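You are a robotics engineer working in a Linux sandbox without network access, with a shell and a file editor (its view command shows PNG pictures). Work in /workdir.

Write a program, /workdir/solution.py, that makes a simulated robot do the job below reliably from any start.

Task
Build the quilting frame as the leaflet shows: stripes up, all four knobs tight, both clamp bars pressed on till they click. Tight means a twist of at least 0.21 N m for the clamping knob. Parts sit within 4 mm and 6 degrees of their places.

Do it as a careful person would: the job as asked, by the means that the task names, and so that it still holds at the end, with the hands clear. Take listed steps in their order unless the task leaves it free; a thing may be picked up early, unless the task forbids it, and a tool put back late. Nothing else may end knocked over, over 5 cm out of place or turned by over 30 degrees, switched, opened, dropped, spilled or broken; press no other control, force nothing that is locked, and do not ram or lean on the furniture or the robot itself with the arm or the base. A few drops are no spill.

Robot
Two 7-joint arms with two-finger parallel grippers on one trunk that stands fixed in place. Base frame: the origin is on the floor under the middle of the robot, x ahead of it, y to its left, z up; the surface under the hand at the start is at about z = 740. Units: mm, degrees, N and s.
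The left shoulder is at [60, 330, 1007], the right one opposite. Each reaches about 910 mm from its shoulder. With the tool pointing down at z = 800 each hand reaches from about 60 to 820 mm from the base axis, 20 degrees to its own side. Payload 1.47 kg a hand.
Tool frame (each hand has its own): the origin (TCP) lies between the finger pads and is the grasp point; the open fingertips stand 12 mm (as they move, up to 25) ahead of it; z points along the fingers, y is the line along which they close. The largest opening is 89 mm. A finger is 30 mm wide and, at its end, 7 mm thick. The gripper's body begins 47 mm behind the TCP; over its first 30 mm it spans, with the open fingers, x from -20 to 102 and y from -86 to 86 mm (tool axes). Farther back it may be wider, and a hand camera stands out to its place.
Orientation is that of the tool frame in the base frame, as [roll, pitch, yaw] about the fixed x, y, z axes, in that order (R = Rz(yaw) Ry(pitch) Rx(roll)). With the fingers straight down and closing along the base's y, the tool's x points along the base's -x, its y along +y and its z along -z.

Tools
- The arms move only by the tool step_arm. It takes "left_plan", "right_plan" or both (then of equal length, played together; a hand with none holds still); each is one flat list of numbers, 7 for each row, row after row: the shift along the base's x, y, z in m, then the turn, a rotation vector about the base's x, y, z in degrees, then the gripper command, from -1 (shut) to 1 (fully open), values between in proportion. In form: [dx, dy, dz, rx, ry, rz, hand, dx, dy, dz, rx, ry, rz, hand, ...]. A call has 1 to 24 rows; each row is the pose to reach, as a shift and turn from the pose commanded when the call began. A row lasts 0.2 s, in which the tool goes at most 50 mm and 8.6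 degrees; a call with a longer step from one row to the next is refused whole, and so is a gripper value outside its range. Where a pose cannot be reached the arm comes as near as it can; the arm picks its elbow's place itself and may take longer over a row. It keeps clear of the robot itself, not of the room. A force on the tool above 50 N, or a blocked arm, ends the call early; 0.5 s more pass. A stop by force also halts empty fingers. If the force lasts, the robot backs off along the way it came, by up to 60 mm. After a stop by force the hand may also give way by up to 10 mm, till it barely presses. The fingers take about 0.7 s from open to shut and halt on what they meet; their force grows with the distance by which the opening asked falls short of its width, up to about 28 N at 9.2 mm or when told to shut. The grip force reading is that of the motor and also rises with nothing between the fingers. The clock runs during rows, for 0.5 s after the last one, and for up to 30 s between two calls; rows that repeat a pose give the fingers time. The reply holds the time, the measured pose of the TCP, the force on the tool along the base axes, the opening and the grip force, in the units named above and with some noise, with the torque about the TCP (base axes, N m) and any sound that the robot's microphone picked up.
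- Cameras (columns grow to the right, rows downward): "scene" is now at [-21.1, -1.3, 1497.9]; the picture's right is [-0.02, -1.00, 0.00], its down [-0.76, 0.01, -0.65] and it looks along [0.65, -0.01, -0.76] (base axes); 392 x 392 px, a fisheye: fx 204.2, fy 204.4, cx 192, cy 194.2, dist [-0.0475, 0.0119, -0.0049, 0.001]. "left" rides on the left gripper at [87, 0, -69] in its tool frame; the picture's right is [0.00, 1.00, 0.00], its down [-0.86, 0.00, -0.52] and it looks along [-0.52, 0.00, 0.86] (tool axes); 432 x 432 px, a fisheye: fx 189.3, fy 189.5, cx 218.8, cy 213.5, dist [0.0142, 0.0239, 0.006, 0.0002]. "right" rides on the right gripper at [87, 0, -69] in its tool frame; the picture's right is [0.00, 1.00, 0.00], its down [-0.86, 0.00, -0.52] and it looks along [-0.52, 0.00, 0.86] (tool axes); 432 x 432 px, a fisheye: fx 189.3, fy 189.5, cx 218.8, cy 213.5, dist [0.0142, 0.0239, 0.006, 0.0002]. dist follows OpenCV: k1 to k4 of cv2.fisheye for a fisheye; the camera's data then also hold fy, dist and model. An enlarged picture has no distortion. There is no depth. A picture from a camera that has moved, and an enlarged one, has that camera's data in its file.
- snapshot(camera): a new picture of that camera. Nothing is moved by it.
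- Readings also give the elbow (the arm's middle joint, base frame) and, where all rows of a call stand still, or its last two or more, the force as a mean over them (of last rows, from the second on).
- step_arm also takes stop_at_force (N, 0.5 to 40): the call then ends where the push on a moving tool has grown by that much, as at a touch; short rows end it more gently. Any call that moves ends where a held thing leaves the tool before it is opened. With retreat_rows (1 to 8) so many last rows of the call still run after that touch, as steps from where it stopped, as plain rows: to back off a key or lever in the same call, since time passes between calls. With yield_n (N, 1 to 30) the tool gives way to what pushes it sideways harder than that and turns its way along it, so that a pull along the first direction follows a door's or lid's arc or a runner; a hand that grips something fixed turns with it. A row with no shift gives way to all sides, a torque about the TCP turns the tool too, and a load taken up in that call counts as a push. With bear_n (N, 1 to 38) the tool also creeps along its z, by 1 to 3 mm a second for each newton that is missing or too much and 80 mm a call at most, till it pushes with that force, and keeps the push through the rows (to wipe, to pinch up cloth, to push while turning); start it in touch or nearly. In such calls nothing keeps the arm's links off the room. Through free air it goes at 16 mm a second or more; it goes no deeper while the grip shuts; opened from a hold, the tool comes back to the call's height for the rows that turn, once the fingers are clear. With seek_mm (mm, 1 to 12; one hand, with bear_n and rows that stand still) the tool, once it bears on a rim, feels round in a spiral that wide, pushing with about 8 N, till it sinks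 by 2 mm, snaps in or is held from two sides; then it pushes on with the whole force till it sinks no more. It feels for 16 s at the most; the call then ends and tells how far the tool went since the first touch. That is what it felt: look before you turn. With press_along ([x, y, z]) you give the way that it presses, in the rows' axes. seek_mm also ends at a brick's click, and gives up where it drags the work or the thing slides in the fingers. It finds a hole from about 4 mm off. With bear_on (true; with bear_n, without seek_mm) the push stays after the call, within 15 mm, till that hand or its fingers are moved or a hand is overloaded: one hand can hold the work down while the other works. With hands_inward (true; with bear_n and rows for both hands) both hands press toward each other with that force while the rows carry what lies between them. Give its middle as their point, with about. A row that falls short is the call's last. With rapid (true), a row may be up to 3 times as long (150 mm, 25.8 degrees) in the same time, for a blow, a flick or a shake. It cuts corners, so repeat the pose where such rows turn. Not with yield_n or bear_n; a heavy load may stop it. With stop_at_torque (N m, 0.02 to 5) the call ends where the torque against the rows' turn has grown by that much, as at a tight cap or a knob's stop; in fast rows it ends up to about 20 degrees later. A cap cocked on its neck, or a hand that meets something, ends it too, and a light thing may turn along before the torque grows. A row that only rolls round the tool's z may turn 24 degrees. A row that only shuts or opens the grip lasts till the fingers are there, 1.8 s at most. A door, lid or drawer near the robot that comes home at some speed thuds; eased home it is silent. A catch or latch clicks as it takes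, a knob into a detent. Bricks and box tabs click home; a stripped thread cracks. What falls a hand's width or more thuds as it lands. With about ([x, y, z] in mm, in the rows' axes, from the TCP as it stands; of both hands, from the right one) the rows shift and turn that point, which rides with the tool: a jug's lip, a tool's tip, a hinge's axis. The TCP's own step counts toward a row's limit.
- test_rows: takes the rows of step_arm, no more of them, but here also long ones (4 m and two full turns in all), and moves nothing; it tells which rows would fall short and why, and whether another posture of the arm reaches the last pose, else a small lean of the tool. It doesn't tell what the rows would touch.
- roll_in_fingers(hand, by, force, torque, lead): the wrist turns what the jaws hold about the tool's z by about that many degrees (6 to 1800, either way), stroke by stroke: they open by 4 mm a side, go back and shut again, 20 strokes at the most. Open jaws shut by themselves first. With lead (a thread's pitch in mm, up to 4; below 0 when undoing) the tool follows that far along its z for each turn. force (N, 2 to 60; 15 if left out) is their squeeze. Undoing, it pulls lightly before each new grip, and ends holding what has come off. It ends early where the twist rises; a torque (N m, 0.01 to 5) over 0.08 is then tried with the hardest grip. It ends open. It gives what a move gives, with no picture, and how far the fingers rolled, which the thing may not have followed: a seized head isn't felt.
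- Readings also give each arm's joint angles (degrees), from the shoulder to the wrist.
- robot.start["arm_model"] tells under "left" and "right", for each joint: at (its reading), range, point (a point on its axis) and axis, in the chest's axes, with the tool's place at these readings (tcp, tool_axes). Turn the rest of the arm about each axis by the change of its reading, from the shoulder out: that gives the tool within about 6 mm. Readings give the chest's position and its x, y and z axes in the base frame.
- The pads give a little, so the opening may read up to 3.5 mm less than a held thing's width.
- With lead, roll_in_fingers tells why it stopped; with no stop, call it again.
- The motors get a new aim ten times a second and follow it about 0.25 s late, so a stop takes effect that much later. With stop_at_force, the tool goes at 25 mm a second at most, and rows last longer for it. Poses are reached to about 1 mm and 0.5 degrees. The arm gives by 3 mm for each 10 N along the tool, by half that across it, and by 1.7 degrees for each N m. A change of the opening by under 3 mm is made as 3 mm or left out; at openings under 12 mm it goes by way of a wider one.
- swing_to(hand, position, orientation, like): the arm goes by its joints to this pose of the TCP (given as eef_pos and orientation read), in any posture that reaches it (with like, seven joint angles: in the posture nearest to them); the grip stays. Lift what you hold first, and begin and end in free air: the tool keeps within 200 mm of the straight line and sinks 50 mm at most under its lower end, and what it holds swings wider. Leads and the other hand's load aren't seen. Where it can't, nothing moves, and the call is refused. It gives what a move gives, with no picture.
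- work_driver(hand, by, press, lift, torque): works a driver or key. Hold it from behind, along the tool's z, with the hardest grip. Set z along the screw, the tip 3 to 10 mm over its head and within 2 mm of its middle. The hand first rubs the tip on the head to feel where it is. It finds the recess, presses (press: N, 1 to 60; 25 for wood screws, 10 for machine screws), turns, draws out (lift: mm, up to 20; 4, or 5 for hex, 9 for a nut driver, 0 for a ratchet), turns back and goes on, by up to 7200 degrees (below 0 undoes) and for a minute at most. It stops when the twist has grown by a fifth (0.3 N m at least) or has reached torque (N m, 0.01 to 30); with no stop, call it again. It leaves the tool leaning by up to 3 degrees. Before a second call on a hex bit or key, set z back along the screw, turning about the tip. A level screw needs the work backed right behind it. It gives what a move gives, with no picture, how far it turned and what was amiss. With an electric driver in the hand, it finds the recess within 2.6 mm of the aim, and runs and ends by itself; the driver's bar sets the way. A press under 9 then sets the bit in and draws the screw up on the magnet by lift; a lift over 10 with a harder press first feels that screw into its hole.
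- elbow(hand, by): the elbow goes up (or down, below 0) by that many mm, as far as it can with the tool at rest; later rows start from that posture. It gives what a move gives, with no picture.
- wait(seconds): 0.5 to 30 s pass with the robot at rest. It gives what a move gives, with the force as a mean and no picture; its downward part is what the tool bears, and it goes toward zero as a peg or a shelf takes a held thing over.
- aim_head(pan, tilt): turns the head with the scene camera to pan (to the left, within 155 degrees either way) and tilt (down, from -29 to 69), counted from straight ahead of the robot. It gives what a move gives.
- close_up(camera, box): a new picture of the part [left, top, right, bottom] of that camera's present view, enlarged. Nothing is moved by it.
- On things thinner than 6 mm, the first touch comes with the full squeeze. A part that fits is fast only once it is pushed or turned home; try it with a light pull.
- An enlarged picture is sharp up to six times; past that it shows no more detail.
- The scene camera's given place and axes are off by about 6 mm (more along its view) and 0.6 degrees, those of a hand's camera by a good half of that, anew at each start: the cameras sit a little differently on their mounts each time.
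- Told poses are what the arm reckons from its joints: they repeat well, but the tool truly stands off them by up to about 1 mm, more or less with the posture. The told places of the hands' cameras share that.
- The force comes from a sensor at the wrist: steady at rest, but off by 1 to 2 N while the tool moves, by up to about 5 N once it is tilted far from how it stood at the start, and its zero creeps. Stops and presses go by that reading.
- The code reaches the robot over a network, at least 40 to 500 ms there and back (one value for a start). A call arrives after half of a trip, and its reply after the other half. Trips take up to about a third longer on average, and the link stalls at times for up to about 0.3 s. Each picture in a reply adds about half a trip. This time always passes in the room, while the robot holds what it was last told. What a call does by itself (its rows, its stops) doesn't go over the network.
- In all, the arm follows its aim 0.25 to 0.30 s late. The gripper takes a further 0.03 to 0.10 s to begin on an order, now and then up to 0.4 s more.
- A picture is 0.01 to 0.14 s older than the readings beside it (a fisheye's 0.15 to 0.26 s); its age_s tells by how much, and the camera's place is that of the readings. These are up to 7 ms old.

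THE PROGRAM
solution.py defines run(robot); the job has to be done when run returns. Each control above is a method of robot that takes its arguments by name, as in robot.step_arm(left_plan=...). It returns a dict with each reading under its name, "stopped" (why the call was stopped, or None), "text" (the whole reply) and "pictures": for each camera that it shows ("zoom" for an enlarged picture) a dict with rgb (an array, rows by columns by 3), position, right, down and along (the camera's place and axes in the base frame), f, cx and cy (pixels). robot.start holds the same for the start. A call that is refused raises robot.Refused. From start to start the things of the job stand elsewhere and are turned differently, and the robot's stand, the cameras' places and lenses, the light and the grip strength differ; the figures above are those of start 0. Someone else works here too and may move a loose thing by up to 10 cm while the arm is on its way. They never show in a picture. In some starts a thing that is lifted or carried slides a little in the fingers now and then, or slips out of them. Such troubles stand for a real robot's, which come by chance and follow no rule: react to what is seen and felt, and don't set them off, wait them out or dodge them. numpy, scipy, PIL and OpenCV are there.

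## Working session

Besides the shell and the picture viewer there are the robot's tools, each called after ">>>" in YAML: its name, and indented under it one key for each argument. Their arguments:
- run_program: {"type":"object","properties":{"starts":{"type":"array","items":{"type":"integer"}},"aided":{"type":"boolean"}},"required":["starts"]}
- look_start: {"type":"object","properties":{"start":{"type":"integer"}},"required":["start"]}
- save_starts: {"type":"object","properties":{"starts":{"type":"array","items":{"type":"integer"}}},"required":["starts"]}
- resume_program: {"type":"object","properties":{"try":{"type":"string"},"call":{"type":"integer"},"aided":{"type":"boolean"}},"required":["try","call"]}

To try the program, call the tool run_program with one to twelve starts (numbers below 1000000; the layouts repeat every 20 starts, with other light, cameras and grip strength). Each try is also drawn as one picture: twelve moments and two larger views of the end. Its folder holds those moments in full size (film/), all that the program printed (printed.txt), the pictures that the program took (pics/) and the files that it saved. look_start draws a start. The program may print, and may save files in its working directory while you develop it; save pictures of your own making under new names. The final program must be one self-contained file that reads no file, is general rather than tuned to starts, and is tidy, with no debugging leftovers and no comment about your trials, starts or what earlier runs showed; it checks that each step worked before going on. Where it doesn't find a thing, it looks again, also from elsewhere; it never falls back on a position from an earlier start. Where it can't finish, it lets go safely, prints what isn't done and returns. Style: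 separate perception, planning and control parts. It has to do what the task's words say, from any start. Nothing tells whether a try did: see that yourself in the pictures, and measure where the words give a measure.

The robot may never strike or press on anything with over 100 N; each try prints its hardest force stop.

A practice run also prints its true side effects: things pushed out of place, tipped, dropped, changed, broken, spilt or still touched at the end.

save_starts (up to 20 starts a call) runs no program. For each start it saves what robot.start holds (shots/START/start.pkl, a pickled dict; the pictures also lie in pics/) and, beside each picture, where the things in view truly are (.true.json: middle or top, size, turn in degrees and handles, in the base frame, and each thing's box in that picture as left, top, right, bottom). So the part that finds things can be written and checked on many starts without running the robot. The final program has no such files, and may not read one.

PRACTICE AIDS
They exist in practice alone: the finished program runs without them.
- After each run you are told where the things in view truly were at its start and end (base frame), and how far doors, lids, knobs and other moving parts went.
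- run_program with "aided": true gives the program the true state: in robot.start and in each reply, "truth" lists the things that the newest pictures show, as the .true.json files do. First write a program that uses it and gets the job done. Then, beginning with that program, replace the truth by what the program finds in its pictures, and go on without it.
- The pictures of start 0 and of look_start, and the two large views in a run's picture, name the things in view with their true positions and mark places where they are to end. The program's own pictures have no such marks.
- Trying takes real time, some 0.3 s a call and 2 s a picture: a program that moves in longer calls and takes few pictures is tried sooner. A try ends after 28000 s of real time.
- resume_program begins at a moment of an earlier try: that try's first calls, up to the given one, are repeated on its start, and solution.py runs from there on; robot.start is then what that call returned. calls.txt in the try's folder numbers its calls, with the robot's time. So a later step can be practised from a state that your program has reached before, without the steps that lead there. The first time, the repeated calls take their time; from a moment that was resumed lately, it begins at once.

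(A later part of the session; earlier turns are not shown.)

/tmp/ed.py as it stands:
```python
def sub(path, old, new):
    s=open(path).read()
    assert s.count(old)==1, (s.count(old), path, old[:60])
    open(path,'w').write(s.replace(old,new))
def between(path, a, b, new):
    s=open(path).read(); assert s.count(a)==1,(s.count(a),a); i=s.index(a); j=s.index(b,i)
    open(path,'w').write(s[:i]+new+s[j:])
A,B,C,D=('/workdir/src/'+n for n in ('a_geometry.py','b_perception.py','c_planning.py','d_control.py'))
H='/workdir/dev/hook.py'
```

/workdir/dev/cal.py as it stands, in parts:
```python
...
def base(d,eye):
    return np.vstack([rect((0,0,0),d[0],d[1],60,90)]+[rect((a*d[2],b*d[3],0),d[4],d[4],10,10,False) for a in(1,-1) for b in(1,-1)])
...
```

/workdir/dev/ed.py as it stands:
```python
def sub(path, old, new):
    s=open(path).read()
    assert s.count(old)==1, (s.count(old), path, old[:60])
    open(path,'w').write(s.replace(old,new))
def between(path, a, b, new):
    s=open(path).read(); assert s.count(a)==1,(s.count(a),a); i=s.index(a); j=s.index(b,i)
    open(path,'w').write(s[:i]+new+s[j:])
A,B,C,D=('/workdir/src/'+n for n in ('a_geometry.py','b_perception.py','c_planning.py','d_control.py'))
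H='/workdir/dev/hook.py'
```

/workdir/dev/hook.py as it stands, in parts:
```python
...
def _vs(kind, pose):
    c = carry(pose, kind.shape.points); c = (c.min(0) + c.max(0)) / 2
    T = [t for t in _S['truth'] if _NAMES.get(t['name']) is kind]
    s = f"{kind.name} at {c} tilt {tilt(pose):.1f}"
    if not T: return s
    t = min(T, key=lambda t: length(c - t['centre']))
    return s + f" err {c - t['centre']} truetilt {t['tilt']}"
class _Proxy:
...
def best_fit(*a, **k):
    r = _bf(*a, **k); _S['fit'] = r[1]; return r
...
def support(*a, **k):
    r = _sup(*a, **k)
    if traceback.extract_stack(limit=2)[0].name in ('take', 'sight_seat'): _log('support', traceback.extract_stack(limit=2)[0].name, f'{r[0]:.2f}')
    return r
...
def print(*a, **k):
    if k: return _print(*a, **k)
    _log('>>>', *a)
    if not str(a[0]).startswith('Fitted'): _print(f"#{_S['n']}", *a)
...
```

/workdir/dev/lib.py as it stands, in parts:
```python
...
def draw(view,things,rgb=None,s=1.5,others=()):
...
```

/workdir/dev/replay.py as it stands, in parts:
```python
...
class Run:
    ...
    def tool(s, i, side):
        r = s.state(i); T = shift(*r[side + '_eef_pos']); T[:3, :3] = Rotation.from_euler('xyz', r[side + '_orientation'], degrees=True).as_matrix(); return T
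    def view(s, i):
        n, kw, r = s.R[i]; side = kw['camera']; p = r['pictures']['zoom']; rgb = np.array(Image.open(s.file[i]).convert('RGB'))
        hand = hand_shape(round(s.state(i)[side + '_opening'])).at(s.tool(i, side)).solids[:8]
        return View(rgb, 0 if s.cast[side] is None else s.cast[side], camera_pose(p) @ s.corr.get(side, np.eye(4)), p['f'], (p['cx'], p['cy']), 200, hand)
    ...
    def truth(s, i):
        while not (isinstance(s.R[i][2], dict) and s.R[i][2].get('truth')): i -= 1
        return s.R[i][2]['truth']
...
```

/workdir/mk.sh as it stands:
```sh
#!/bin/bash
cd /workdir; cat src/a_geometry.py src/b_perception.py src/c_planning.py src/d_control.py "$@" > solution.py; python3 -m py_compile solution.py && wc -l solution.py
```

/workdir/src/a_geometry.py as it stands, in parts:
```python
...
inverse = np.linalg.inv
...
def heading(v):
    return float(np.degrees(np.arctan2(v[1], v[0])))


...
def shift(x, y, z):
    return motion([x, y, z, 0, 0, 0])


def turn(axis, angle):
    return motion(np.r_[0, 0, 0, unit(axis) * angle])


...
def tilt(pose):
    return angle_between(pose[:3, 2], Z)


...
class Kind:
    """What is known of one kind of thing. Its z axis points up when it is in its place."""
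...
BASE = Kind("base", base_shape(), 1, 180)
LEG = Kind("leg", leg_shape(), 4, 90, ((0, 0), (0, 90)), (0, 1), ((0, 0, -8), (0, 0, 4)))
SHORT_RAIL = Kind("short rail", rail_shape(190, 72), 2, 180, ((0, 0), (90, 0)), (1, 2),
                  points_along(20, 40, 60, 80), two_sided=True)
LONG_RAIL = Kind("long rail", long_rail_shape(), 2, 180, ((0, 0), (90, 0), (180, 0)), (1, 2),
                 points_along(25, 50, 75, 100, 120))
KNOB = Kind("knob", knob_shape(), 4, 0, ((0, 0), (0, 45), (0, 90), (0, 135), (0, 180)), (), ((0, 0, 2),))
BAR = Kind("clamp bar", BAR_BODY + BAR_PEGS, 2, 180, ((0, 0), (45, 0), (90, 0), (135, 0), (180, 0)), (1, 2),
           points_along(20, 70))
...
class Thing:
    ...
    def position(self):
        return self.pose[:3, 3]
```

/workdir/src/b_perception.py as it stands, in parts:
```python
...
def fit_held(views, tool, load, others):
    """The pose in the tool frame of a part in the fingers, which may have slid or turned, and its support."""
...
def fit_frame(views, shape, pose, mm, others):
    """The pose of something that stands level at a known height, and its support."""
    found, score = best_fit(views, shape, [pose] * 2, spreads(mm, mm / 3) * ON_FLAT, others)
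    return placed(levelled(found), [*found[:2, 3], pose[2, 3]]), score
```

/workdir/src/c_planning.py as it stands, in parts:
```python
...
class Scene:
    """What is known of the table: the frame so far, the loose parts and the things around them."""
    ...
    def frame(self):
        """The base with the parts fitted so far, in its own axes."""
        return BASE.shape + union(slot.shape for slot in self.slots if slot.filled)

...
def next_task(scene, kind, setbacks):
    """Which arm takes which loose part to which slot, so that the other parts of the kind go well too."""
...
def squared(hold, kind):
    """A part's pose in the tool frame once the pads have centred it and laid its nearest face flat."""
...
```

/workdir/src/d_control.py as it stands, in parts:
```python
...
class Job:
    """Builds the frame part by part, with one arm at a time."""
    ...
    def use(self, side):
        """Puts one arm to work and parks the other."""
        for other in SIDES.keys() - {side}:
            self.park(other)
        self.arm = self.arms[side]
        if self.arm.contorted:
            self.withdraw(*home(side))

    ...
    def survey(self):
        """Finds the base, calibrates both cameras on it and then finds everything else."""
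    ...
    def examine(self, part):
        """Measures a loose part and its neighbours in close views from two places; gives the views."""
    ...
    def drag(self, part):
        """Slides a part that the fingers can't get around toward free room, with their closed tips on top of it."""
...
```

```bash
cd /workdir; cat > dev/knobs.py <<'E'
import re,glob,sys
for d in sorted(glob.glob(f'/workdir/runs/{sys.argv[1]}_start*')):
    T=open(d+'/trace.txt').read().split('\n'); out=[]
    for i,l in enumerate(T):
        if ' rise ' in l and 'fit_held' in T[i-1] and 'knob' in T[i-1] and 'stop_at_force' in T[i-2]:
            g=[x.split()[-1] for x in T[i-8:i-1] if ' rise ' in x]
            out.append(f"g{g[-1] if g else ''}:{l.split()[-1]}")
    tw=[]
    for i,l in enumerate(T):
        if 'grip 44' in l and 'roll 4 ' in T[i-1]: tw.append(T[i-1].split('twist')[1].split()[0])
    ins=[l.split('insert')[1].split()[0][0] for l in T if ' insert ' in l]
    print(d[-12:],*out,'| twist',*tw,'|',''.join(ins))
E
python3 dev/knobs.py 021
```

```text
s/021_start1 g0.1:7.5 g0.2:7.3 g0.1:7.9 g0.3:7.6 | twist 0.47 0.43 0.46 0.42 | TTTTTTTTTTTTTT
/021_start13 g0.7:10.1 g0.2:10.1 g0.4:9.4 g-0.2:9.4 g0.1:10.2 g0.0:7.4 g0.1:7.6 g0.2:10.0 g0.1:7.3 g0.4:7.4 | twist 0.46 0.38 0.44 0.48 | TTTTTTTTFFFFFTTFTTTT
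/021_start31 g0.0:7.6 g0.2:7.3 g0.0:7.5 g0.2:7.5 | twist 0.37 0.40 0.47 0.41 | TTTTTTTTTTTTTFT
/021_start40 g0.3:7.5 g0.3:7.7 g0.1:7.7 g-0.1:7.7 | twist 0.46 0.38 0.44 0.46 | TTTTTTTTTTTTFFFTT
/021_start41 g-0.0:7.4 g0.1:7.5 g-0.5:7.8 g0.3:7.3 | twist 0.35 0.50 0.46 0.41 0.46 | TTTTTTTTTTTTTT
/021_start46 g0.3:7.6 g-0.0:7.8 g-1.3:7.6 g0.0:7.5 | twist 0.47 0.47 0.47 0.45 | TFTTFTTTTTTTTTTFT
/021_start53 g0.7:7.2 g-1.9:7.5 g-0.0:7.5 g0.2:7.4 | twist 0.40 0.40 0.50 0.42 | TTTTTTTTTTTTTT
/021_start59 g-1.0:7.4 g0.0:8.7 g0.2:7.3 g0.2:7.6 | twist 0.49 0.46 0.44 0.44 | FFTTFTFTTTTTTTTTTT
```

```bash
cd /workdir; grep -n "insert False" runs/021_start13/trace.txt | cut -c1-50; a=$(grep "insert False" runs/021_start13/trace.txt | head -1 | cut -d' ' -f1 | tr -d '#'); awk -F'[# ]' -v a=$((a-32)) -v b=$((a+95)) '$2>=a && $2<=b' runs/021_start13/trace.txt | grep -E "fit_held|fit_frame|sight_seat \[|insert|choose_rel|next_task|grip|rise" | sed 's/truetilt/tt/; s/  */ /g' | cut -c1-165; grep calibrate runs/021_start13/trace.txt
```

```text
269:#352 t439 insert False (0, 0) 
280:#366 t453 insert False (0, 0) 
291:#380 t468 insert False (1.2, 0) 
302:#394 t482 insert False (-1.2, 0) 
313:#408 t496 insert False (0, 1) 
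484:#610 t821 insert False (0, 0) 
#322 t395 fit_frame 0.72 moved [0.2 0.9 0.1] base at [ 423.4 -160.7 759. ] tilt 0.0 err [ 0.4 2.3 -0. ] tt 0 
#322 t395 rise 1.9 
#322 t395 rise 1.5 
#322 t395 next_task ===== right knob [210.7 -21.2 751.9] -> [-72. 115.] 
#335 t416 grip 0 -> 30.0 at [194.8 -18.7 770.3] lean 45 j7 84.6 
#337 t418 fit_held 0.96 moved [-3.3 -1.3 -0.6] [ 0.5 0.5 -6.9] knob at [206.5 -18.1 784.3] tilt 48.9 err [-3.5 1.9 1.3] tt 48 
#338 t418 choose_release cost 0 lean 4 slot True at [344.9 -46.2 883.1] open 48 
#342 t427 fit_frame 0.74 moved [2.4 0.9 0. ] base at [ 425.8 -159.8 759. ] tilt 0.0 err [ 2.8 3.2 -0. ] tt 0 
#342 t427 sight_seat [ 0.1 0.1 0. -0. -0. -0. ] 
#345 t431 rise 0.7 
#347 t433 fit_held 0.81 moved [-0.9 1. -0. ] [-0.1 -0. -0.1] knob at [351.5 -91.5 885.7] tilt 0.2 err [ 1.5 -0.5 -0.3] tt 2 
#351 t437 fit_held 0.95 moved [-0.2 1.7 -0.1] [ 0.1 -0.4 -0.1] knob at [351.6 -44.4 871.6] tilt 0.4 err [ 1.6 1.6 -0.4] tt 2 
#351 t437 rise 10.1 
#352 t439 insert False (0, 0) 
#353 t439 choose_release cost 0 lean 4 slot True at [346.2 -48. 883.6] open 48 
#356 t441 fit_frame 0.74 moved [-0.7 -0.5 0.8] base at [ 425.1 -160.3 759. ] tilt 0.0 err [ 2.1 2.7 -0. ] tt 0 
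#356 t441 sight_seat [ 0. -0. 0. -0. -0. -0.] 
#359 t445 rise 0.2 
#361 t447 fit_held 0.94 moved [-0.4 0. -0.1] [-0.1 -0.5 0. ] knob at [353.8 -90.9 886. ] tilt 0.6 err [ 1.8 2.1 -0. ] tt 2 
#365 t452 fit_held 0.95 moved [ 0.2 -0. -0. ] [ 0. 0.1 -0. ] knob at [349.3 -47.6 871.6] tilt 0.3 err [ 1.3 1.4 -0.4] tt 2 
#365 t452 rise 10.1 
#366 t453 insert False (0, 0) 
#367 t453 choose_release cost 0 lean 3 slot True at [344. -49.5 883.7] open 48 
#370 t456 fit_frame 0.76 moved [-0.3 0.3 -1.1] base at [ 424.8 -160. 759. ] tilt 0.0 err [ 1.8 3. -0. ] tt 0 
#370 t456 sight_seat [ 0.1 -0. 0. -0. -0. -0. ] 
#373 t460 rise 0.4 
#375 t461 fit_held 0.96 moved [-0.9 0.2 -0.1] [ 0. -0.2 -0. ] knob at [350.4 -93. 885.5] tilt 0.2 err [ 2.4 2. -0.5] tt 1 
#379 t466 fit_held 0.96 moved [ 0.7 0.1 -0. ] [ 0. -0.1 -0. ] knob at [349.7 -46.7 870.9] tilt 0.1 err [ 1.7 1.3 -0.1] tt 2 
#379 t466 rise 9.4 
#380 t468 insert False (1.2, 0) 
#381 t468 choose_release cost 0 lean 3 slot True at [345.8 -48. 884. ] open 48 
#384 t470 fit_frame 0.74 moved [0.6 0.3 0.3] base at [ 425.4 -159.7 759. ] tilt 0.0 err [ 2.4 3.3 -0. ] tt 0 
#384 t470 sight_seat [ 0.1 -0. 0. -0. -0. -0. ] 
#387 t474 rise -0.2 
#389 t476 fit_held 0.95 moved [ 0.1 -0.1 -0. ] [0. 0. 0.] knob at [351.8 -90.7 885.4] tilt 0.0 err [ 1.8 2.3 -0.6] tt 2 
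#393 t480 fit_held 0.94 moved [-0.2 0. -0.1] [0. 0. 0.] knob at [352.7 -45.8 870.9] tilt 0.2 err [ 1.7 2.2 -0.1] tt 2 
#393 t480 rise 9.4 
#394 t482 insert False (-1.2, 0) 
#395 t482 choose_release cost 0 lean 3 slot True at [345.6 -48.2 883.7] open 48 
#398 t484 fit_frame 0.72 moved [1. 1. 0.5] base at [ 426.4 -158.8 759. ] tilt 0.0 err [ 3.4 4.2 -0. ] tt 0 
#398 t484 sight_seat [ 0.2 -0. 0. -0. -0. -0. ] 
#401 t488 rise 0.1 
#403 t490 fit_held 0.95 moved [ 0.2 0. -0. ] [-0.1 0.1 -0. ] knob at [352.6 -90.7 885.3] tilt 0.1 err [1.6 2.3 0.3] tt 2 
#407 t495 fit_held 0.95 moved [ 0.2 -0.2 -0. ] [ 0. -0.2 0. ] knob at [351.1 -44.3 871.7] tilt 0.4 err [ 1.1 1.7 -0.3] tt 2 
#407 t495 rise 10.2 
#408 t496 insert False (0, 1) 
#409 t496 choose_release cost 0 lean 3 slot True at [346.2 -47.7 883.8] open 48 
#412 t499 fit_frame 0.76 moved [0.8 0.1 0.4] base at [ 427.2 -158.6 759. ] tilt 0.0 err [ 4.2 4.4 -0. ] tt 0 
#412 t499 sight_seat [ 0.1 -0. 0. -0. -0. -0. ] 
#415 t503 rise 0.0 
#417 t504 fit_held 0.96 moved [-0.1 0.2 -0. ] [-0. 0.1 -0. ] knob at [352.6 -91.1 886.1] tilt 0.1 err [1.6 1.9 0.1] tt 2 
#421 t509 fit_held 0.94 moved [ 0. 0. -0.] [ 0.1 0.2 -0. ] knob at [351.2 -47.7 869. ] tilt 0.3 err [ 1.2 2.3 -0. ] tt 1 
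#421 t509 rise 7.4 
#423 t518 insert True (0, -1) 
#424 t519 grip 48 -> 48.0 at [351.1 -52.8 890.4] lean 3 j7 151.6 
#427 t525 grip 0 -> 30.8 at [350.9 -47.2 883.7] lean 0 j7 -158.5 
#429 t530 grip 44 -> 43.5 at [351.2 -46.8 882.9] lean 0 j7 158.2 
#432 t536 grip 0 -> 30.0 at [350.8 -47.2 883.8] lean 0 j7 -158.2 
#434 t540 grip 44 -> 44.0 at [350.7 -47.5 882.9] lean 0 j7 158.6 
#437 t546 grip 0 -> 30.8 at [350.7 -47.1 883.8] lean 0 j7 -158.8 
#439 t551 grip 44 -> 43.5 at [350.5 -47.7 882.7] lean 0 j7 158.4 
#442 t558 grip 0 -> 30.8 at [351.1 -47.4 883.7] lean 0 j7 -158.7 
#444 t562 grip 44 -> 43.5 at [350.9 -47.3 882.8] lean 0 j7 158.7 
#447 t568 grip 0 -> 30.0 at [351. -47.2 884.1] lean 0 j7 -158.3 
#21 t28 calibrate [ 0.2  1.1 -2.4  0.3  0.1  0.1] 
#52 t81 calibrate [ 2.7  0.   4.3  0.5 -0.2 -0.1] 
```

```bash
cd /workdir/dev; cat > seat13.py <<'E'
from replay import *
R = Run('021_start13'); ims = []
for i, b in ((342, (425.8, -159.8)), (370, (424.8, -160)), (412, (427.2, -158.6))):
    v = R.view(i); sc = Scene(Thing(BASE, shift(*b, 759) @ turn(Z, 1.0)))
    for s in sc.slots: s.filled = s.kind in (LEG, SHORT_RAIL, LONG_RAIL)
    pose, score = fit_frame([v], sc.frame(), sc.base.pose, 4, [])
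    print(score, pose[:3, 3], heading(pose[:3, 0]), [(t['name'][:9], t['centre'], t['tilt']) for t in R.truth(i)])
    ims.append(draw(v, [Thing(Kind('f', sc.frame(), 1, 360), pose, score)], s=1.4))
cv2.imwrite('/workdir/m0.png', np.hstack(ims))
E
OMP_NUM_THREADS=1 python3 seat13.py
```

```text
0.7124774064201617 [ 426.82 -159.09  759.  ] 1.763270224045494 [('frame bas', [423.0, -163.0, 759.0], 0), ('frame leg', [493.0, -46.0, 808.0], 0), ('frame leg', [497.0, -276.0, 808.0], 0), ('frame leg', [350.0, -49.0, 808.0], 0), ('frame leg', [353.0, -279.0, 809.0], 0), ('short rai', [421.0, -48.0, 835.0], 0), ('striped l', [352.0, -163.0, 847.0], 0), ('short rai', [425.0, -277.0, 835.0], 0), ('striped l', [495.0, -161.0, 847.0], 0), ('clamping ', [299.0, -208.0, 756.0], 0), ('clamping ', [350.0, -96.0, 892.0], 2), ('clamping ', [214.0, -274.0, 753.0], 48), ('clamping ', [266.0, -131.0, 756.0], 0), ('clamp bar', [500.0, 225.0, 758.0], 9), ('clamp bar', [478.0, -577.0, 754.0], 5), ('red proje', [378.0, -164.0, 744.0], 0)]
0.7527744691136603 [ 425.61 -159.58  759.  ] 1.274502643857013 [('frame bas', [423.0, -163.0, 759.0], 0), ('frame leg', [493.0, -46.0, 808.0], 0), ('frame leg', [497.0, -276.0, 808.0], 0), ('frame leg', [349.0, -49.0, 808.0], 0), ('frame leg', [353.0, -279.0, 808.0], 0), ('short rai', [421.0, -48.0, 835.0], 0), ('striped l', [352.0, -163.0, 847.0], 0), ('short rai', [425.0, -277.0, 835.0], 0), ('striped l', [495.0, -161.0, 847.0], 0), ('clamping ', [299.0, -208.0, 756.0], 0), ('clamping ', [349.0, -100.0, 892.0], 2), ('clamping ', [214.0, -274.0, 753.0], 48), ('clamping ', [266.0, -131.0, 756.0], 0), ('clamp bar', [500.0, 225.0, 758.0], 9), ('clamp bar', [478.0, -577.0, 754.0], 5), ('red proje', [378.0, -163.0, 744.0], 0)]
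0.7504402195970842 [ 426.72 -159.08  759.  ] 1.7855065871217988 [('frame bas', [423.0, -163.0, 759.0], 0), ('frame leg', [493.0, -46.0, 808.0], 0), ('frame leg', [497.0, -276.0, 808.0], 0), ('frame leg', [350.0, -49.0, 808.0], 0), ('frame leg', [353.0, -279.0, 808.0], 0), ('short rai', [421.0, -48.0, 835.0], 0), ('striped l', [352.0, -163.0, 847.0], 0), ('short rai', [425.0, -277.0, 835.0], 0), ('striped l', [495.0, -161.0, 847.0], 0), ('clamping ', [299.0, -208.0, 756.0], 0), ('clamping ', [350.0, -98.0, 893.0], 2), ('clamping ', [214.0, -274.0, 753.0], 48), ('clamping ', [266.0, -131.0, 756.0], 0), ('clamp bar', [500.0, 225.0, 758.0], 9), ('clamp bar', [478.0, -577.0, 754.0], 5), ('red proje', [378.0, -163.0, 744.0], 0)]
```

View /workdir/m0.png

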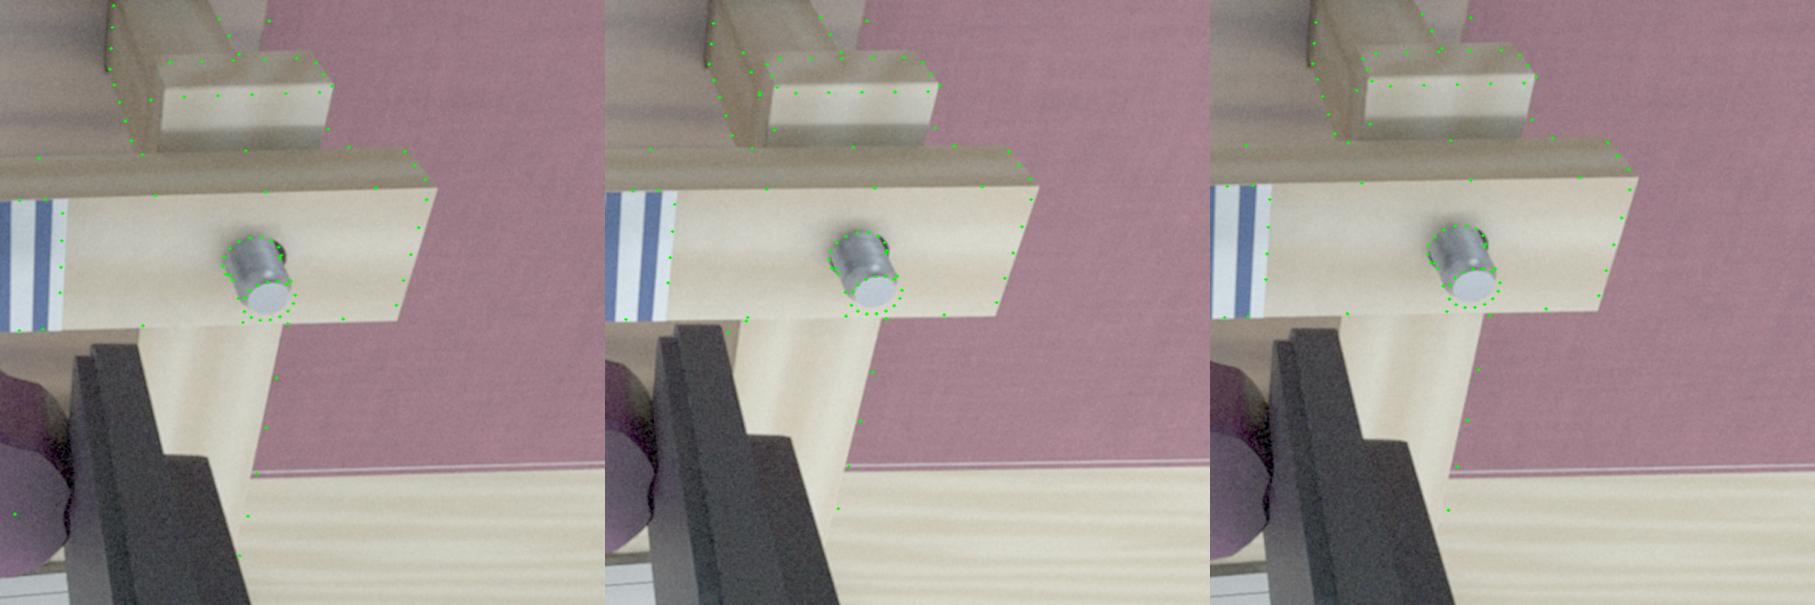

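```bash
cd /workdir; for r in runs/01[5-9]_start* runs/021*; do echo "$r $(grep calibrate $r/trace.txt | sed 's/.*calibrate//' | tr '\n' ' ')"; done | sort -t_ -k2,2 | sed 's/  */ /g'; sed -n 1,22p runs/021_start13/trace.txt | cut -c1-220
```

```text
runs/015_start0 [ 2.6 -1.2 -2.2 0.1 -0.3 0.3] [ 0.5 5.1 5.5 -0.3 -0.1 0.3] 
runs/021_start1 [ 1.7 0.6 -0.7 -0.3 0.2 0. ] [ 0.7 0.8 -6. 0. 0. 0.1] 
runs/019_start1 [ 1.8 0.9 -0.4 -0.3 0.1 0. ] [ 0.7 0.6 -5.9 0. 0. 0.2] 
runs/019_start10 [-2.2 -2.3 11.2 -0.2 -0.1 0.2] [-1.8 -0.2 -5.9 -0. -0.3 -0.2] 
runs/019_start11 [1.6 0.3 5.3 0.2 0.1 0.5] [-1.1 -1.9 3.5 0.4 -0.2 -0.4] 
runs/019_start12 [ 4.7 0.3 -1.4 -0. -0.3 0.2] [ 1.5 -0.5 2.6 0.2 -0.2 -0.2] 
runs/016_start13 [ 0.1 0.4 -2.7 0.2 0.1 0.1] [ 3.1 -0.8 4.2 0.5 -0.1 -0.1] 
runs/021_start13 [ 0.2 1.1 -2.4 0.3 0.1 0.1] [ 2.7 0. 4.3 0.5 -0.2 -0.1] 
runs/019_start13 [ 0.4 1.1 -2.8 0.4 0.1 0.2] [ 2.2 -0.1 4.3 0.5 -0.1 0. ] 
runs/016_start14 [-0.2 0.2 -0.1 0.2 -0.1 -0. ] [-0.7 -1. 1.6 0. 0.3 -0.5] 
runs/019_start15 [ 4.1 -0.8 -5.7 0. -0.2 0.5] [-1.1 2. 5.4 -0.3 0.3 -0.3] 
runs/019_start16 [ 0.7 -0.7 4.4 0. -0.6 0.1] [-3.2 3.7 -0.5 0.3 -0.2 -0.1] 
runs/016_start17 [-2. 5.2 -0.3 0.2 0. 0.1] [ 1.6 2.5 -2.2 -0.4 -0.1 -0.1] 
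runs/016_start18 [-3.2 -3.3 -5.4 0.2 -0. -0.3] [ 2.7 6. -2.9 -0.4 -0.1 -0.3] 
runs/018_start19 
runs/016_start19 [ 2.1 1.8 -2.7 -0.2 0. 0.1] [-0.6 1.6 5.1 0.1 -0. 0.2] 
runs/019_start19 [ 2.2 1.7 -2.5 -0.2 0. -0.1] [ 0.3 1.1 5.4 0.1 -0.3 0.2] 
runs/019_start2 [ 3.1 -1. -0.8 0. -0.4 0. ] [ 2.6 -2.7 3.2 0. -0.2 -0.2] 
runs/015_start3 [-0.2 3.5 0.6 -0. -0.1 -0.1] [ 4.5 -2.1 1.3 0.1 -0.2 -0.3] 
runs/021_start31 [-0.1 -1.5 0.4 0.2 0. -0.2] [ 2.5 3.2 4.2 -0.1 -0.2 0.1] 
runs/016_start4 [-0.3 2.3 -1.7 -0. -0.4 0.3] [ 1. 2.1 4.7 -0.1 -0.1 0.4] 
runs/021_start40 [ 0.4 3. -6.6 -0.1 0.3 0.1] [ 3.3 2.6 -6.1 0.1 -0.2 -0. ] 
runs/021_start41 [-1. 0.6 -7.2 0.3 0.1 0.1] [ 1.9 1.4 3.4 -0.3 0. 0.4] 
runs/021_start46 [ 3.2 3.5 0.8 -0.3 -0. 0.1] [-1.2 2.8 -7.9 -0.1 -0.5 -0.3] 
runs/017_start5 
runs/016_start5 [-1.4 1.8 1.8 0.2 -0.1 0.1] [ 2.4 2.9 -1.5 -0.1 0.6 -0.1] 
runs/019_start5 [-1.6 2.1 2.1 0.3 -0. 0. ] [ 3.1 2.2 -2. -0.3 0.4 0. ] 
runs/021_start53 [ 0.3 1.4 -3. 0.3 -0. 0.1] [ 3.2 4.2 -2.6 0.2 0. -0.1] 
runs/021_start59 [ 1.5 2.7 -5. -0. 0. -0. ] [ 1.1 -0. -9. 0.1 -0.1 0.1] 
runs/019_start6 [-0.3 -2.4 4.1 0.6 -0.3 -0.1] [ 1.1 -2.4 6.7 0.1 -0.2 0.1] 
runs/016_start7 [ 1.8 4.7 -0.8 0.1 -0. 0.2] [ 2.1 2.5 3.5 -0. 0. 0.1] 
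runs/019_start8 [ 2.7 4.8 6.1 0.2 -0.1 0.1] [-1.8 4. 0.7 -0.1 0.2 -0.3] 
runs/016_start8 [2.2 4.3 5.9 0.1 0. 0.2] [-1.6 3.9 0.6 -0.1 0.1 -0. ] 
runs/016_start9 [-2. -0.4 1.9 -0.1 0. 0.2] [-2.6 -0.1 -0.4 0.1 -0.2 -0. ] 
#2 t0 search base 0.77@[ 424.8 -164.6  758.7] 
#3 t6 swing [ 17.6 -23.4   0.2 121.3   0.1  82.2  -0.3] at [ 400.1 -220.4 1079.6] 
#4 t8 swing [-36.2 -16.2  -5.6 115.   -1.5  81.1   1.3] at [ 350.2 -599.2 1079.8] 
#4 t8 withdraw park 
#21 t28 calibrate [ 0.2  1.1 -2.4  0.3  0.1  0.1] 
#24 t35 swing [-13.  -35.1  -0.6 129.8  -0.2  85.3  -0.1] at [ 349.5  400.6 1079.9] 
#24 t35 withdraw park 
#30 t42     test: right hand would fall short: row 13, 14, 15, 16, 17, 18, 19, 20, 21 (row 13: joint 2, 7 at its end (1 is at the shoulder); short by 3.0 mm and 122.0 degrees; another posture of the arm reaches the last 
#31 t42     test: right hand would fall short: row 21, 22, 23, 24 (row 21: the arm would meet the robot's body; short by 1.0 mm and 131.0 degrees; another posture of the arm reaches the last pose)
#35 t51 swing [ 17.3 -23.3   0.6 121.1   0.1  82.4   0. ] at [ 400.5 -220.3 1080.1] 
#35 t51 withdraw way 
#41 t63 swing [ 16.8 -23.6   0.9 121.4   0.3  81.9  -0.4] at [ 400.6 -219.9 1079.9] 
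#41 t63 withdraw way 
#52 t81 calibrate [ 2.7  0.   4.3  0.5 -0.2 -0.1] 
#52 t81 search long rail 0.96@[ 382.5 -472.7  754.5] 0.87@[263.2 184.3 752.1] 0.56@[173.3 -51.2 751.8] (4s)
#52 t81 search leg 0.89@[ 411.5 -350.1  796.9] 0.86@[405.4  25.9 798.7] 0.85@[481.3  26.8 798.3] 0.83@[ 487.5 -348.9  799.1] 0.47@[ 192.3 -338.5  797. ] 
#52 t81 search short rail 0.89@[456.1  94.8 750.6] 0.89@[ 314.8 -413.2  751.7] 0.62@[ 180.2 -351.6  750.1] 
#52 t81 search knob 0.94@[ 298.6 -203.7  753.3] 0.87@[ 265.8 -135.1  755.4] 0.85@[210.7 -21.2 751.9] 0.63@[ 210.6 -273.3  755.1] 0.00@[224.6  12.6 831.3] 
#52 t81 search clamp bar 0.90@[ 479.2 -577.   755. ] 0.70@[503.9 227.2 754.7] 0.35@[176.9 128.4 758.9] (7s)
#52 t81 search bar rest 0.78@[393.  211.3 747.8] 0.76@[ 403.4 -536.9  747.9] 0.50@[356.7 263.6 747.8] 
#52 t81 next_task ===== right leg [ 487.5 -348.9  799.1] -> [  72. -115.] 
#55 t110 swing [ 16.2 -23.3   1.4 121.1   0.5  82.3  -0.7] at [ 400.5 -220.  1080.3] grep: runs/017_start5/trace.txt: No such file or directory
grep: runs/018_start19/trace.txt: No such file or directory
```

```bash
cd /workdir; show(){ a=$(grep "insert False" runs/$1/trace.txt | head -1 | cut -d' ' -f1 | tr -d '#'); awk -F'[# ]' -v a=$((a-$2)) -v b=$((a+$3)) '$2>=a && $2<=b' runs/$1/trace.txt | grep -E "fit_held|fit_frame|sight_seat \[|insert|choose_rel|next_task|grip|rise" | sed 's/truetilt/tt/; s/  */ /g' | cut -c1-155; echo; }; show 021_start40 16 40;  show 021_start59 12 22
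```

```text
#747 t1130 grip 0 -> 20.1 at [550.4 209.5 783.4] lean 11 j7 25.7 
#750 t1132 fit_held 1.00 moved [-0.3 0.5 -0. ] [ 0.1 0.1 -0. ] clamp bar at [545.4 208.6 793.2] tilt 11.1 err [-0.6 -0.4 3.2] tt 11 
#751 t1132 choose_release cost 0 lean 0 slot True at [ 400.4 -181.1 879.4] open 38 
#755 t1139 fit_frame 0.86 moved [-0.4 -1.1 -0.3] base at [ 472.3 -178.6 759. ] tilt 0.0 err [ 0.3 0.4 -0. ] tt 0 
#755 t1139 sight_seat [-0.5 -0. 0.1 0. -0. -0. ] 
#757 t1139 fit_held 1.00 moved [ 0.8 0.2 -0. ] [0.1 0.1 0.1] clamp bar at [ 349.6 -181.2 885.2] tilt 0.2 err [-0.4 0.8 0.2] tt 1 
#762 t1145 fit_held 1.00 moved [ 0.2 0.1 -0. ] [ 0.1 -0.3 0. ] clamp bar at [ 400. -178. 861.4] tilt 0.3 err [0. 1. 0.4] tt 1 
#762 t1145 rise 6.6 
#763 t1148 insert False (0, 0) 
#764 t1148 choose_release cost 0 lean 0 slot True at [ 401.2 -178.5 879.3] open 38 
#767 t1150 fit_frame 0.85 moved [-0.2 -0. 0. ] base at [ 472.4 -178.6 759. ] tilt 0.0 err [ 0.4 0.4 -0. ] tt 0 
#767 t1150 sight_seat [-0.5 -0. 0.1 0. -0. 0. ] 
#769 t1150 fit_held 1.00 moved [ 0.1 -0.4 -0. ] [ 0. 0.1 -0. ] clamp bar at [ 350.3 -178.4 885.1] tilt 0.3 err [-0.7 0.6 0.1] tt 1 
#774 t1156 fit_held 1.00 moved [-0. -0. -0.] [ 0. -0.1 0.2] clamp bar at [ 400.6 -178.3 862.7] tilt 0.4 err [-0.4 0.7 -0.3] tt 1 
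#774 t1156 rise 8.0 
#775 t1158 insert False (0, 0) 
#776 t1158 choose_release cost 0 lean 0 slot True at [ 401. -178.4 879.3] open 38 
#779 t1161 fit_frame 0.86 moved [-0.3 0.1 -0. ] base at [ 472.7 -178.7 759. ] tilt 0.0 err [-0.3 0.3 -0. ] tt 0 
#779 t1161 sight_seat [-0.5 -0.1 0.1 0. -0. -0. ] 
#781 t1161 fit_held 1.00 moved [ 0.2 0. -0. ] [ 0. 0.3 -0.2] clamp bar at [ 349.9 -178.8 886. ] tilt 0.3 err [-0.1 0.2 0. ] tt 1 
#786 t1166 fit_held 1.00 moved [-0.1 0.5 -0. ] [ 0. -0.1 -0. ] clamp bar at [ 399.8 -178. 861.6] tilt 0.4 err [-0.2 1. 0.6] tt 0 
#786 t1166 rise 7.0 
#787 t1169 insert False (1.2, 0) 
#788 t1169 choose_release cost 0 lean 0 slot True at [ 401.7 -178.6 879.3] open 38 
#791 t1172 fit_frame 0.87 moved [-0. -0.2 -0. ] base at [ 472.7 -178.5 759. ] tilt 0.0 err [-0.3 0.5 -0. ] tt 0 
#791 t1172 sight_seat [-0.5 -0. 0.1 0. -0. -0. ] 
#793 t1172 fit_held 1.00 moved [-0.3 -0.5 -0. ] [ 0. -0.2 0. ] clamp bar at [ 351.1 -179.5 885.8] tilt 0.3 err [0.1 0.5 0.8] tt 1 
#798 t1178 fit_held 1.00 moved [ 0.4 0.3 -0. ] [ 0. -0. -0.1] clamp bar at [ 400. -177.6 856.8] tilt 0.2 err [-0. 0.4 -0.2] tt 0 
#798 t1178 rise 1.9 
#798 t1178 insert True (-1.2, 0) 
#799 t1180 grip 38 -> 38.1 at [ 400.9 -177.4 880.8] lean 0 j7 -24.9 
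#799 t1180 rise 1.9 

#55 t106 grip 0 -> 19.9 at [ 532.6 -318.4 815.2] lean 0 j7 0.1 
#57 t108 fit_held 0.73 moved [1.5 0.8 0. ] [-0.1 1.9 0.1] leg at [ 534.7 -319.6 832.4] tilt 1.9 err [-0.3 -0.6 12.4] tt 6 
#58 t108 choose_release cost 0 lean 2 slot True at [ 543.5 -243.2 821.2] open 38 
#61 t110 fit_frame 0.95 moved [ 0.3 -0.1 0.1] base at [ 472.6 -128.8 759. ] tilt 0.0 err [-0.4 -0.8 -0. ] tt 0 
#61 t110 sight_seat [ 0. -0. 0. -0. -0. 0.] 
#62 t110 fit_held 0.74 moved [-0.5 0.2 -0. ] [-0.1 0.4 0. ] leg at [ 544.7 -294.2 846.2] tilt 0.7 err [-0.3 -1.2 12.2] tt 7 
#66 t114 fit_held 0.78 moved [-0.1 0.1 0.1] [ 0.3 -2.3 -0. ] leg at [ 544.7 -243.7 834.9] tilt 2.2 err [-1.3 -0.7 11.9] tt 10 
#66 t114 rise 26.9 
#67 t116 insert False (0, 0) 
#68 t116 choose_release cost 0 lean 0 slot True at [ 543.5 -242.6 821.2] open 38 
#71 t118 fit_frame 0.88 moved [ 0.2 -0.4 -0. ] base at [ 472.4 -128.4 759. ] tilt 0.0 err [-0.6 -0.4 -0. ] tt 0 
#71 t118 sight_seat [ 0. -0. 0. -0. -0. -0.] 
#72 t118 fit_held 0.92 moved [-0.2 -0.2 11.7] [-0. -7.6 0.8] leg at [ 542.3 -293.9 834.2] tilt 7.9 err [-3.7 -0.9 -0.8] tt 8 
#72 t118 insert False (0, 0) 
#73 t118 choose_release cost 0 lean 8 slot True at [ 540.3 -242.5 832.5] open 38 
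#76 t121 fit_frame 1.00 moved [-0.1 0.2 0.1] base at [ 472.4 -128.7 759. ] tilt 0.0 err [-0.6 -0.7 -0. ] tt 0 
#76 t121 sight_seat [ 0. -0. -0. -0. -0. -0.] 
#77 t121 fit_held 0.93 moved [ 0.5 -0.1 0. ] [-0.1 -0.3 -0. ] leg at [ 545.4 -293.5 846.9] tilt 0.2 err [-0.6 -0.5 -0.1] tt 0 
#81 t127 fit_held 0.95 moved [0.1 0.3 0. ] [0. 0.3 0. ] leg at [ 544.9 -243.7 819.4] tilt 0.2 err [-1.1 -1.7 -0.6] tt 1 
#81 t127 rise 11.0 
#81 t127 rise 11.0 
#82 t129 insert True (1.2, 0) 
#83 t130 grip 38 -> 38.0 at [ 540.2 -242.3 831.4] lean 8 j7 12.1 
#83 t130 rise -0.0 
#85 t132 fit_frame 0.99 moved [ 0.3 -0. -0.1] base at [ 472.1 -128.7 759. ] tilt 0.0 err [-0.9 -0.7 -0. ] tt 0 
#85 t132 rise -1.2 
#85 t132 next_task ===== right leg [ 458.1 -317.2 799.3] -> [ 72. 115.] 
```

```bash
cd /workdir/dev; python3 - <<'E'
from ed import *
between(B, '    is_long = load.kind.symmetry == 180\n', '    if support(views, shape, other, others)[1] > evidence + 8:', '''    is_long = load.kind.symmetry == 180
    rolls = (0, 0) + (0, -25, 25, -50, 50) * (load.kind is BAR) + (-65, 65, -90, 90) * (is_long and score < 0.5)
    slides = (6, 12, 18) * (load.kind is LEG and score < 0.88)
    starts = [start @ turn(X, roll) for roll in rolls] + [start @ shift(0, 0, mm) for mm in slides]
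    other, other_score = best_fit(views, shape, starts, np.array([12 if is_long else 3, 1, 3, 8, 8, 2]), others)
''')
between(D, 'AIMS = ', 'VIEWPOINTS', '''AIMS = [(0, 0), (0, 0), (1.3, 0), (-1.3, 0), (0, 1.3), (0, -1.3), (2.6, 0), (-2.6, 0),
        (1.6, 2), (-1.6, -2), (1.6, -2), (-1.6, 2)]     # offsets along the tool's x and y, tried in turn
''')
E
cat > held59.py <<'E'
from replay import *
R = Run('021_start59')
v = [R.view(57)]; tool = R.tool(57, 'right'); t0 = R.tool(55, 'right')
load = Thing(LEG, squared(inverse(t0) @ shift(533, -318.4, 802) @ turn(Z, heading(t0[:3, 0])), LEG))
for _ in range(3):
    pose, sc = fit_held(v, tool, load, []); print(sc, (tool @ pose)[:3, 3], tilt(tool @ pose))
print([t['centre'] for t in R.truth(57) if t['name'] == 'frame leg'])
E
OMP_NUM_THREADS=1 python3 held59.py
cat > exp_drag.py <<'E'


def _build(job):
    job.survey(); sc = job.scene
    for kind in (KNOB, SHORT_RAIL, BAR, LONG_RAIL):
        side, part, slot = next_task(sc, kind, job.setbacks)
        job.use(side); job.examine(part); before = part.position.copy(); t0 = tilt(part.pose)
        try: job.drag(part)
        except Setback as e: print(kind.name, e); continue
        guess = part.position.copy()
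        try: job.examine(part); print(kind.name, before, '->', guess, 'seen', part.position, 'tilt', t0, tilt(part.pose))
        except Setback as e: print(kind.name, e)
Job.build = _build
E
cd ..; ./mk.sh dev/hook.py dev/exp_drag.py
```

```text
0.9326420193958918 [ 533.78 -319.88  819.38] 5.396561660536761
0.9314541513643233 [ 532.6  -319.71  818.12] 4.832112120227629
0.9344840737326489 [ 533.41 -319.81  818.99] 5.1951793156702
[[533.0, 62.0, 802.0], [535.0, -319.0, 820.0], [458.0, 62.0, 802.0], [458.0, -318.0, 802.0]]
2151 solution.py
```

>>> run_program:
  starts: [2]
  aided: true

```text
start 2: the program ran to its end; ended at 190 s after 118 calls; force stops 0; side effects: none; picture: runs/022_start2/film.png
truly, at the start (base frame, mm): frame base middle [570.0, -126.0, 759.0], turned -90.0 degrees; frame leg middle [631.0, 64.0, 802.0], turned -90.0 degrees; frame leg middle [628.0, -316.0, 802.0], turned -90.0 degrees; frame leg middle [556.0, 64.0, 802.0], turned -90.0 degrees; frame leg middle [553.0, -316.0, 802.0], turned -90.0 degrees; short rail middle [566.0, 124.0, 754.0], turned 0.0 degrees; striped long rail middle [527.0, 184.0, 754.0], turned 0.0 degrees; short rail middle [563.0, -376.0, 754.0], turned 0.0 degrees; striped long rail middle [522.0, -436.0, 754.0], turned 0.0 degrees; clamping knob middle [429.0, -136.0, 756.0], turned 176.0 degrees; clamping knob middle [413.0, -28.0, 756.0], turned 11.0 degrees; clamping knob middle [409.0, 47.0, 756.0], turned -16.0 degrees; clamping knob middle [376.0, -299.0, 756.0], turned 42.0 degrees; clamp bar middle [593.0, 272.0, 760.0], turned 151.0 degrees; clamp bar middle [489.0, -506.0, 764.0], turned 11.0 degrees; red project board middle [525.0, -126.0, 744.0], turned -90.0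 degrees
truly, at the end (base frame, mm): frame base middle [570.0, -126.0, 759.0], turned -90.0 degrees; frame leg middle [631.0, 64.0, 802.0], turned -90.0 degrees; frame leg middle [628.0, -316.0, 802.0], turned -90.0 degrees; frame leg middle [556.0, 64.0, 802.0], turned -90.0 degrees; frame leg middle [553.0, -316.0, 802.0], turned -90.0 degrees; short rail middle [566.0, 124.0, 754.0], turned 0.0 degrees; striped long rail middle [527.0, 184.0, 754.0], turned 0.0 degrees; short rail middle [532.0, -365.0, 754.0], turned 0.0 degrees; striped long rail middle [574.0, -411.0, 754.0], turned -1.0 degrees; clamping knob middle [429.0, -136.0, 756.0], turned 176.0 degrees; clamping knob middle [413.0, -28.0, 756.0], turned 11.0 degrees; clamping knob middle [409.0, 47.0, 756.0], turned -16.0 degrees; clamping knob middle [403.0, -290.0, 756.0], turned 42.0 degrees; clamp bar middle [593.0, 272.0, 760.0], turned 151.0 degrees; clamp bar middle [522.0, -507.0, 763.0], turned 11.0 degrees; bar rest middle [551.0, -501.0, 755.0], turned -90.0 degrees
#59 knob [ 376.2 -298.9  756.6] -> [ 409.1 -286.9  756.6] seen [ 402.8 -288.8  756.6] tilt 0.001722169168201807 0.0007637166330934733
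#76 short rail [ 562.2 -374.8  754.1] -> [ 529.3 -362.8  754.1] seen [ 531.6 -363.1  754.2] tilt 0.003918553456378495 0.0011607450712729996
#93 clamp bar [ 489.  -504.9  768.4] -> [ 524.  -504.9  768.4] seen [ 522.3 -505.4  767.8] tilt 2.1095427159783537 1.8166172682493915
#114 long rail [ 522.1 -434.3  754.4] -> [ 555.  -422.3  754.4] seen [ 574.3 -410.   754.3] tilt 0.028576158485040797 0.0025153769859582553
#118 Not done: 4 x leg, 2 x short rail, 2 x long rail, 4 x knob, 2 x clamp bar
```

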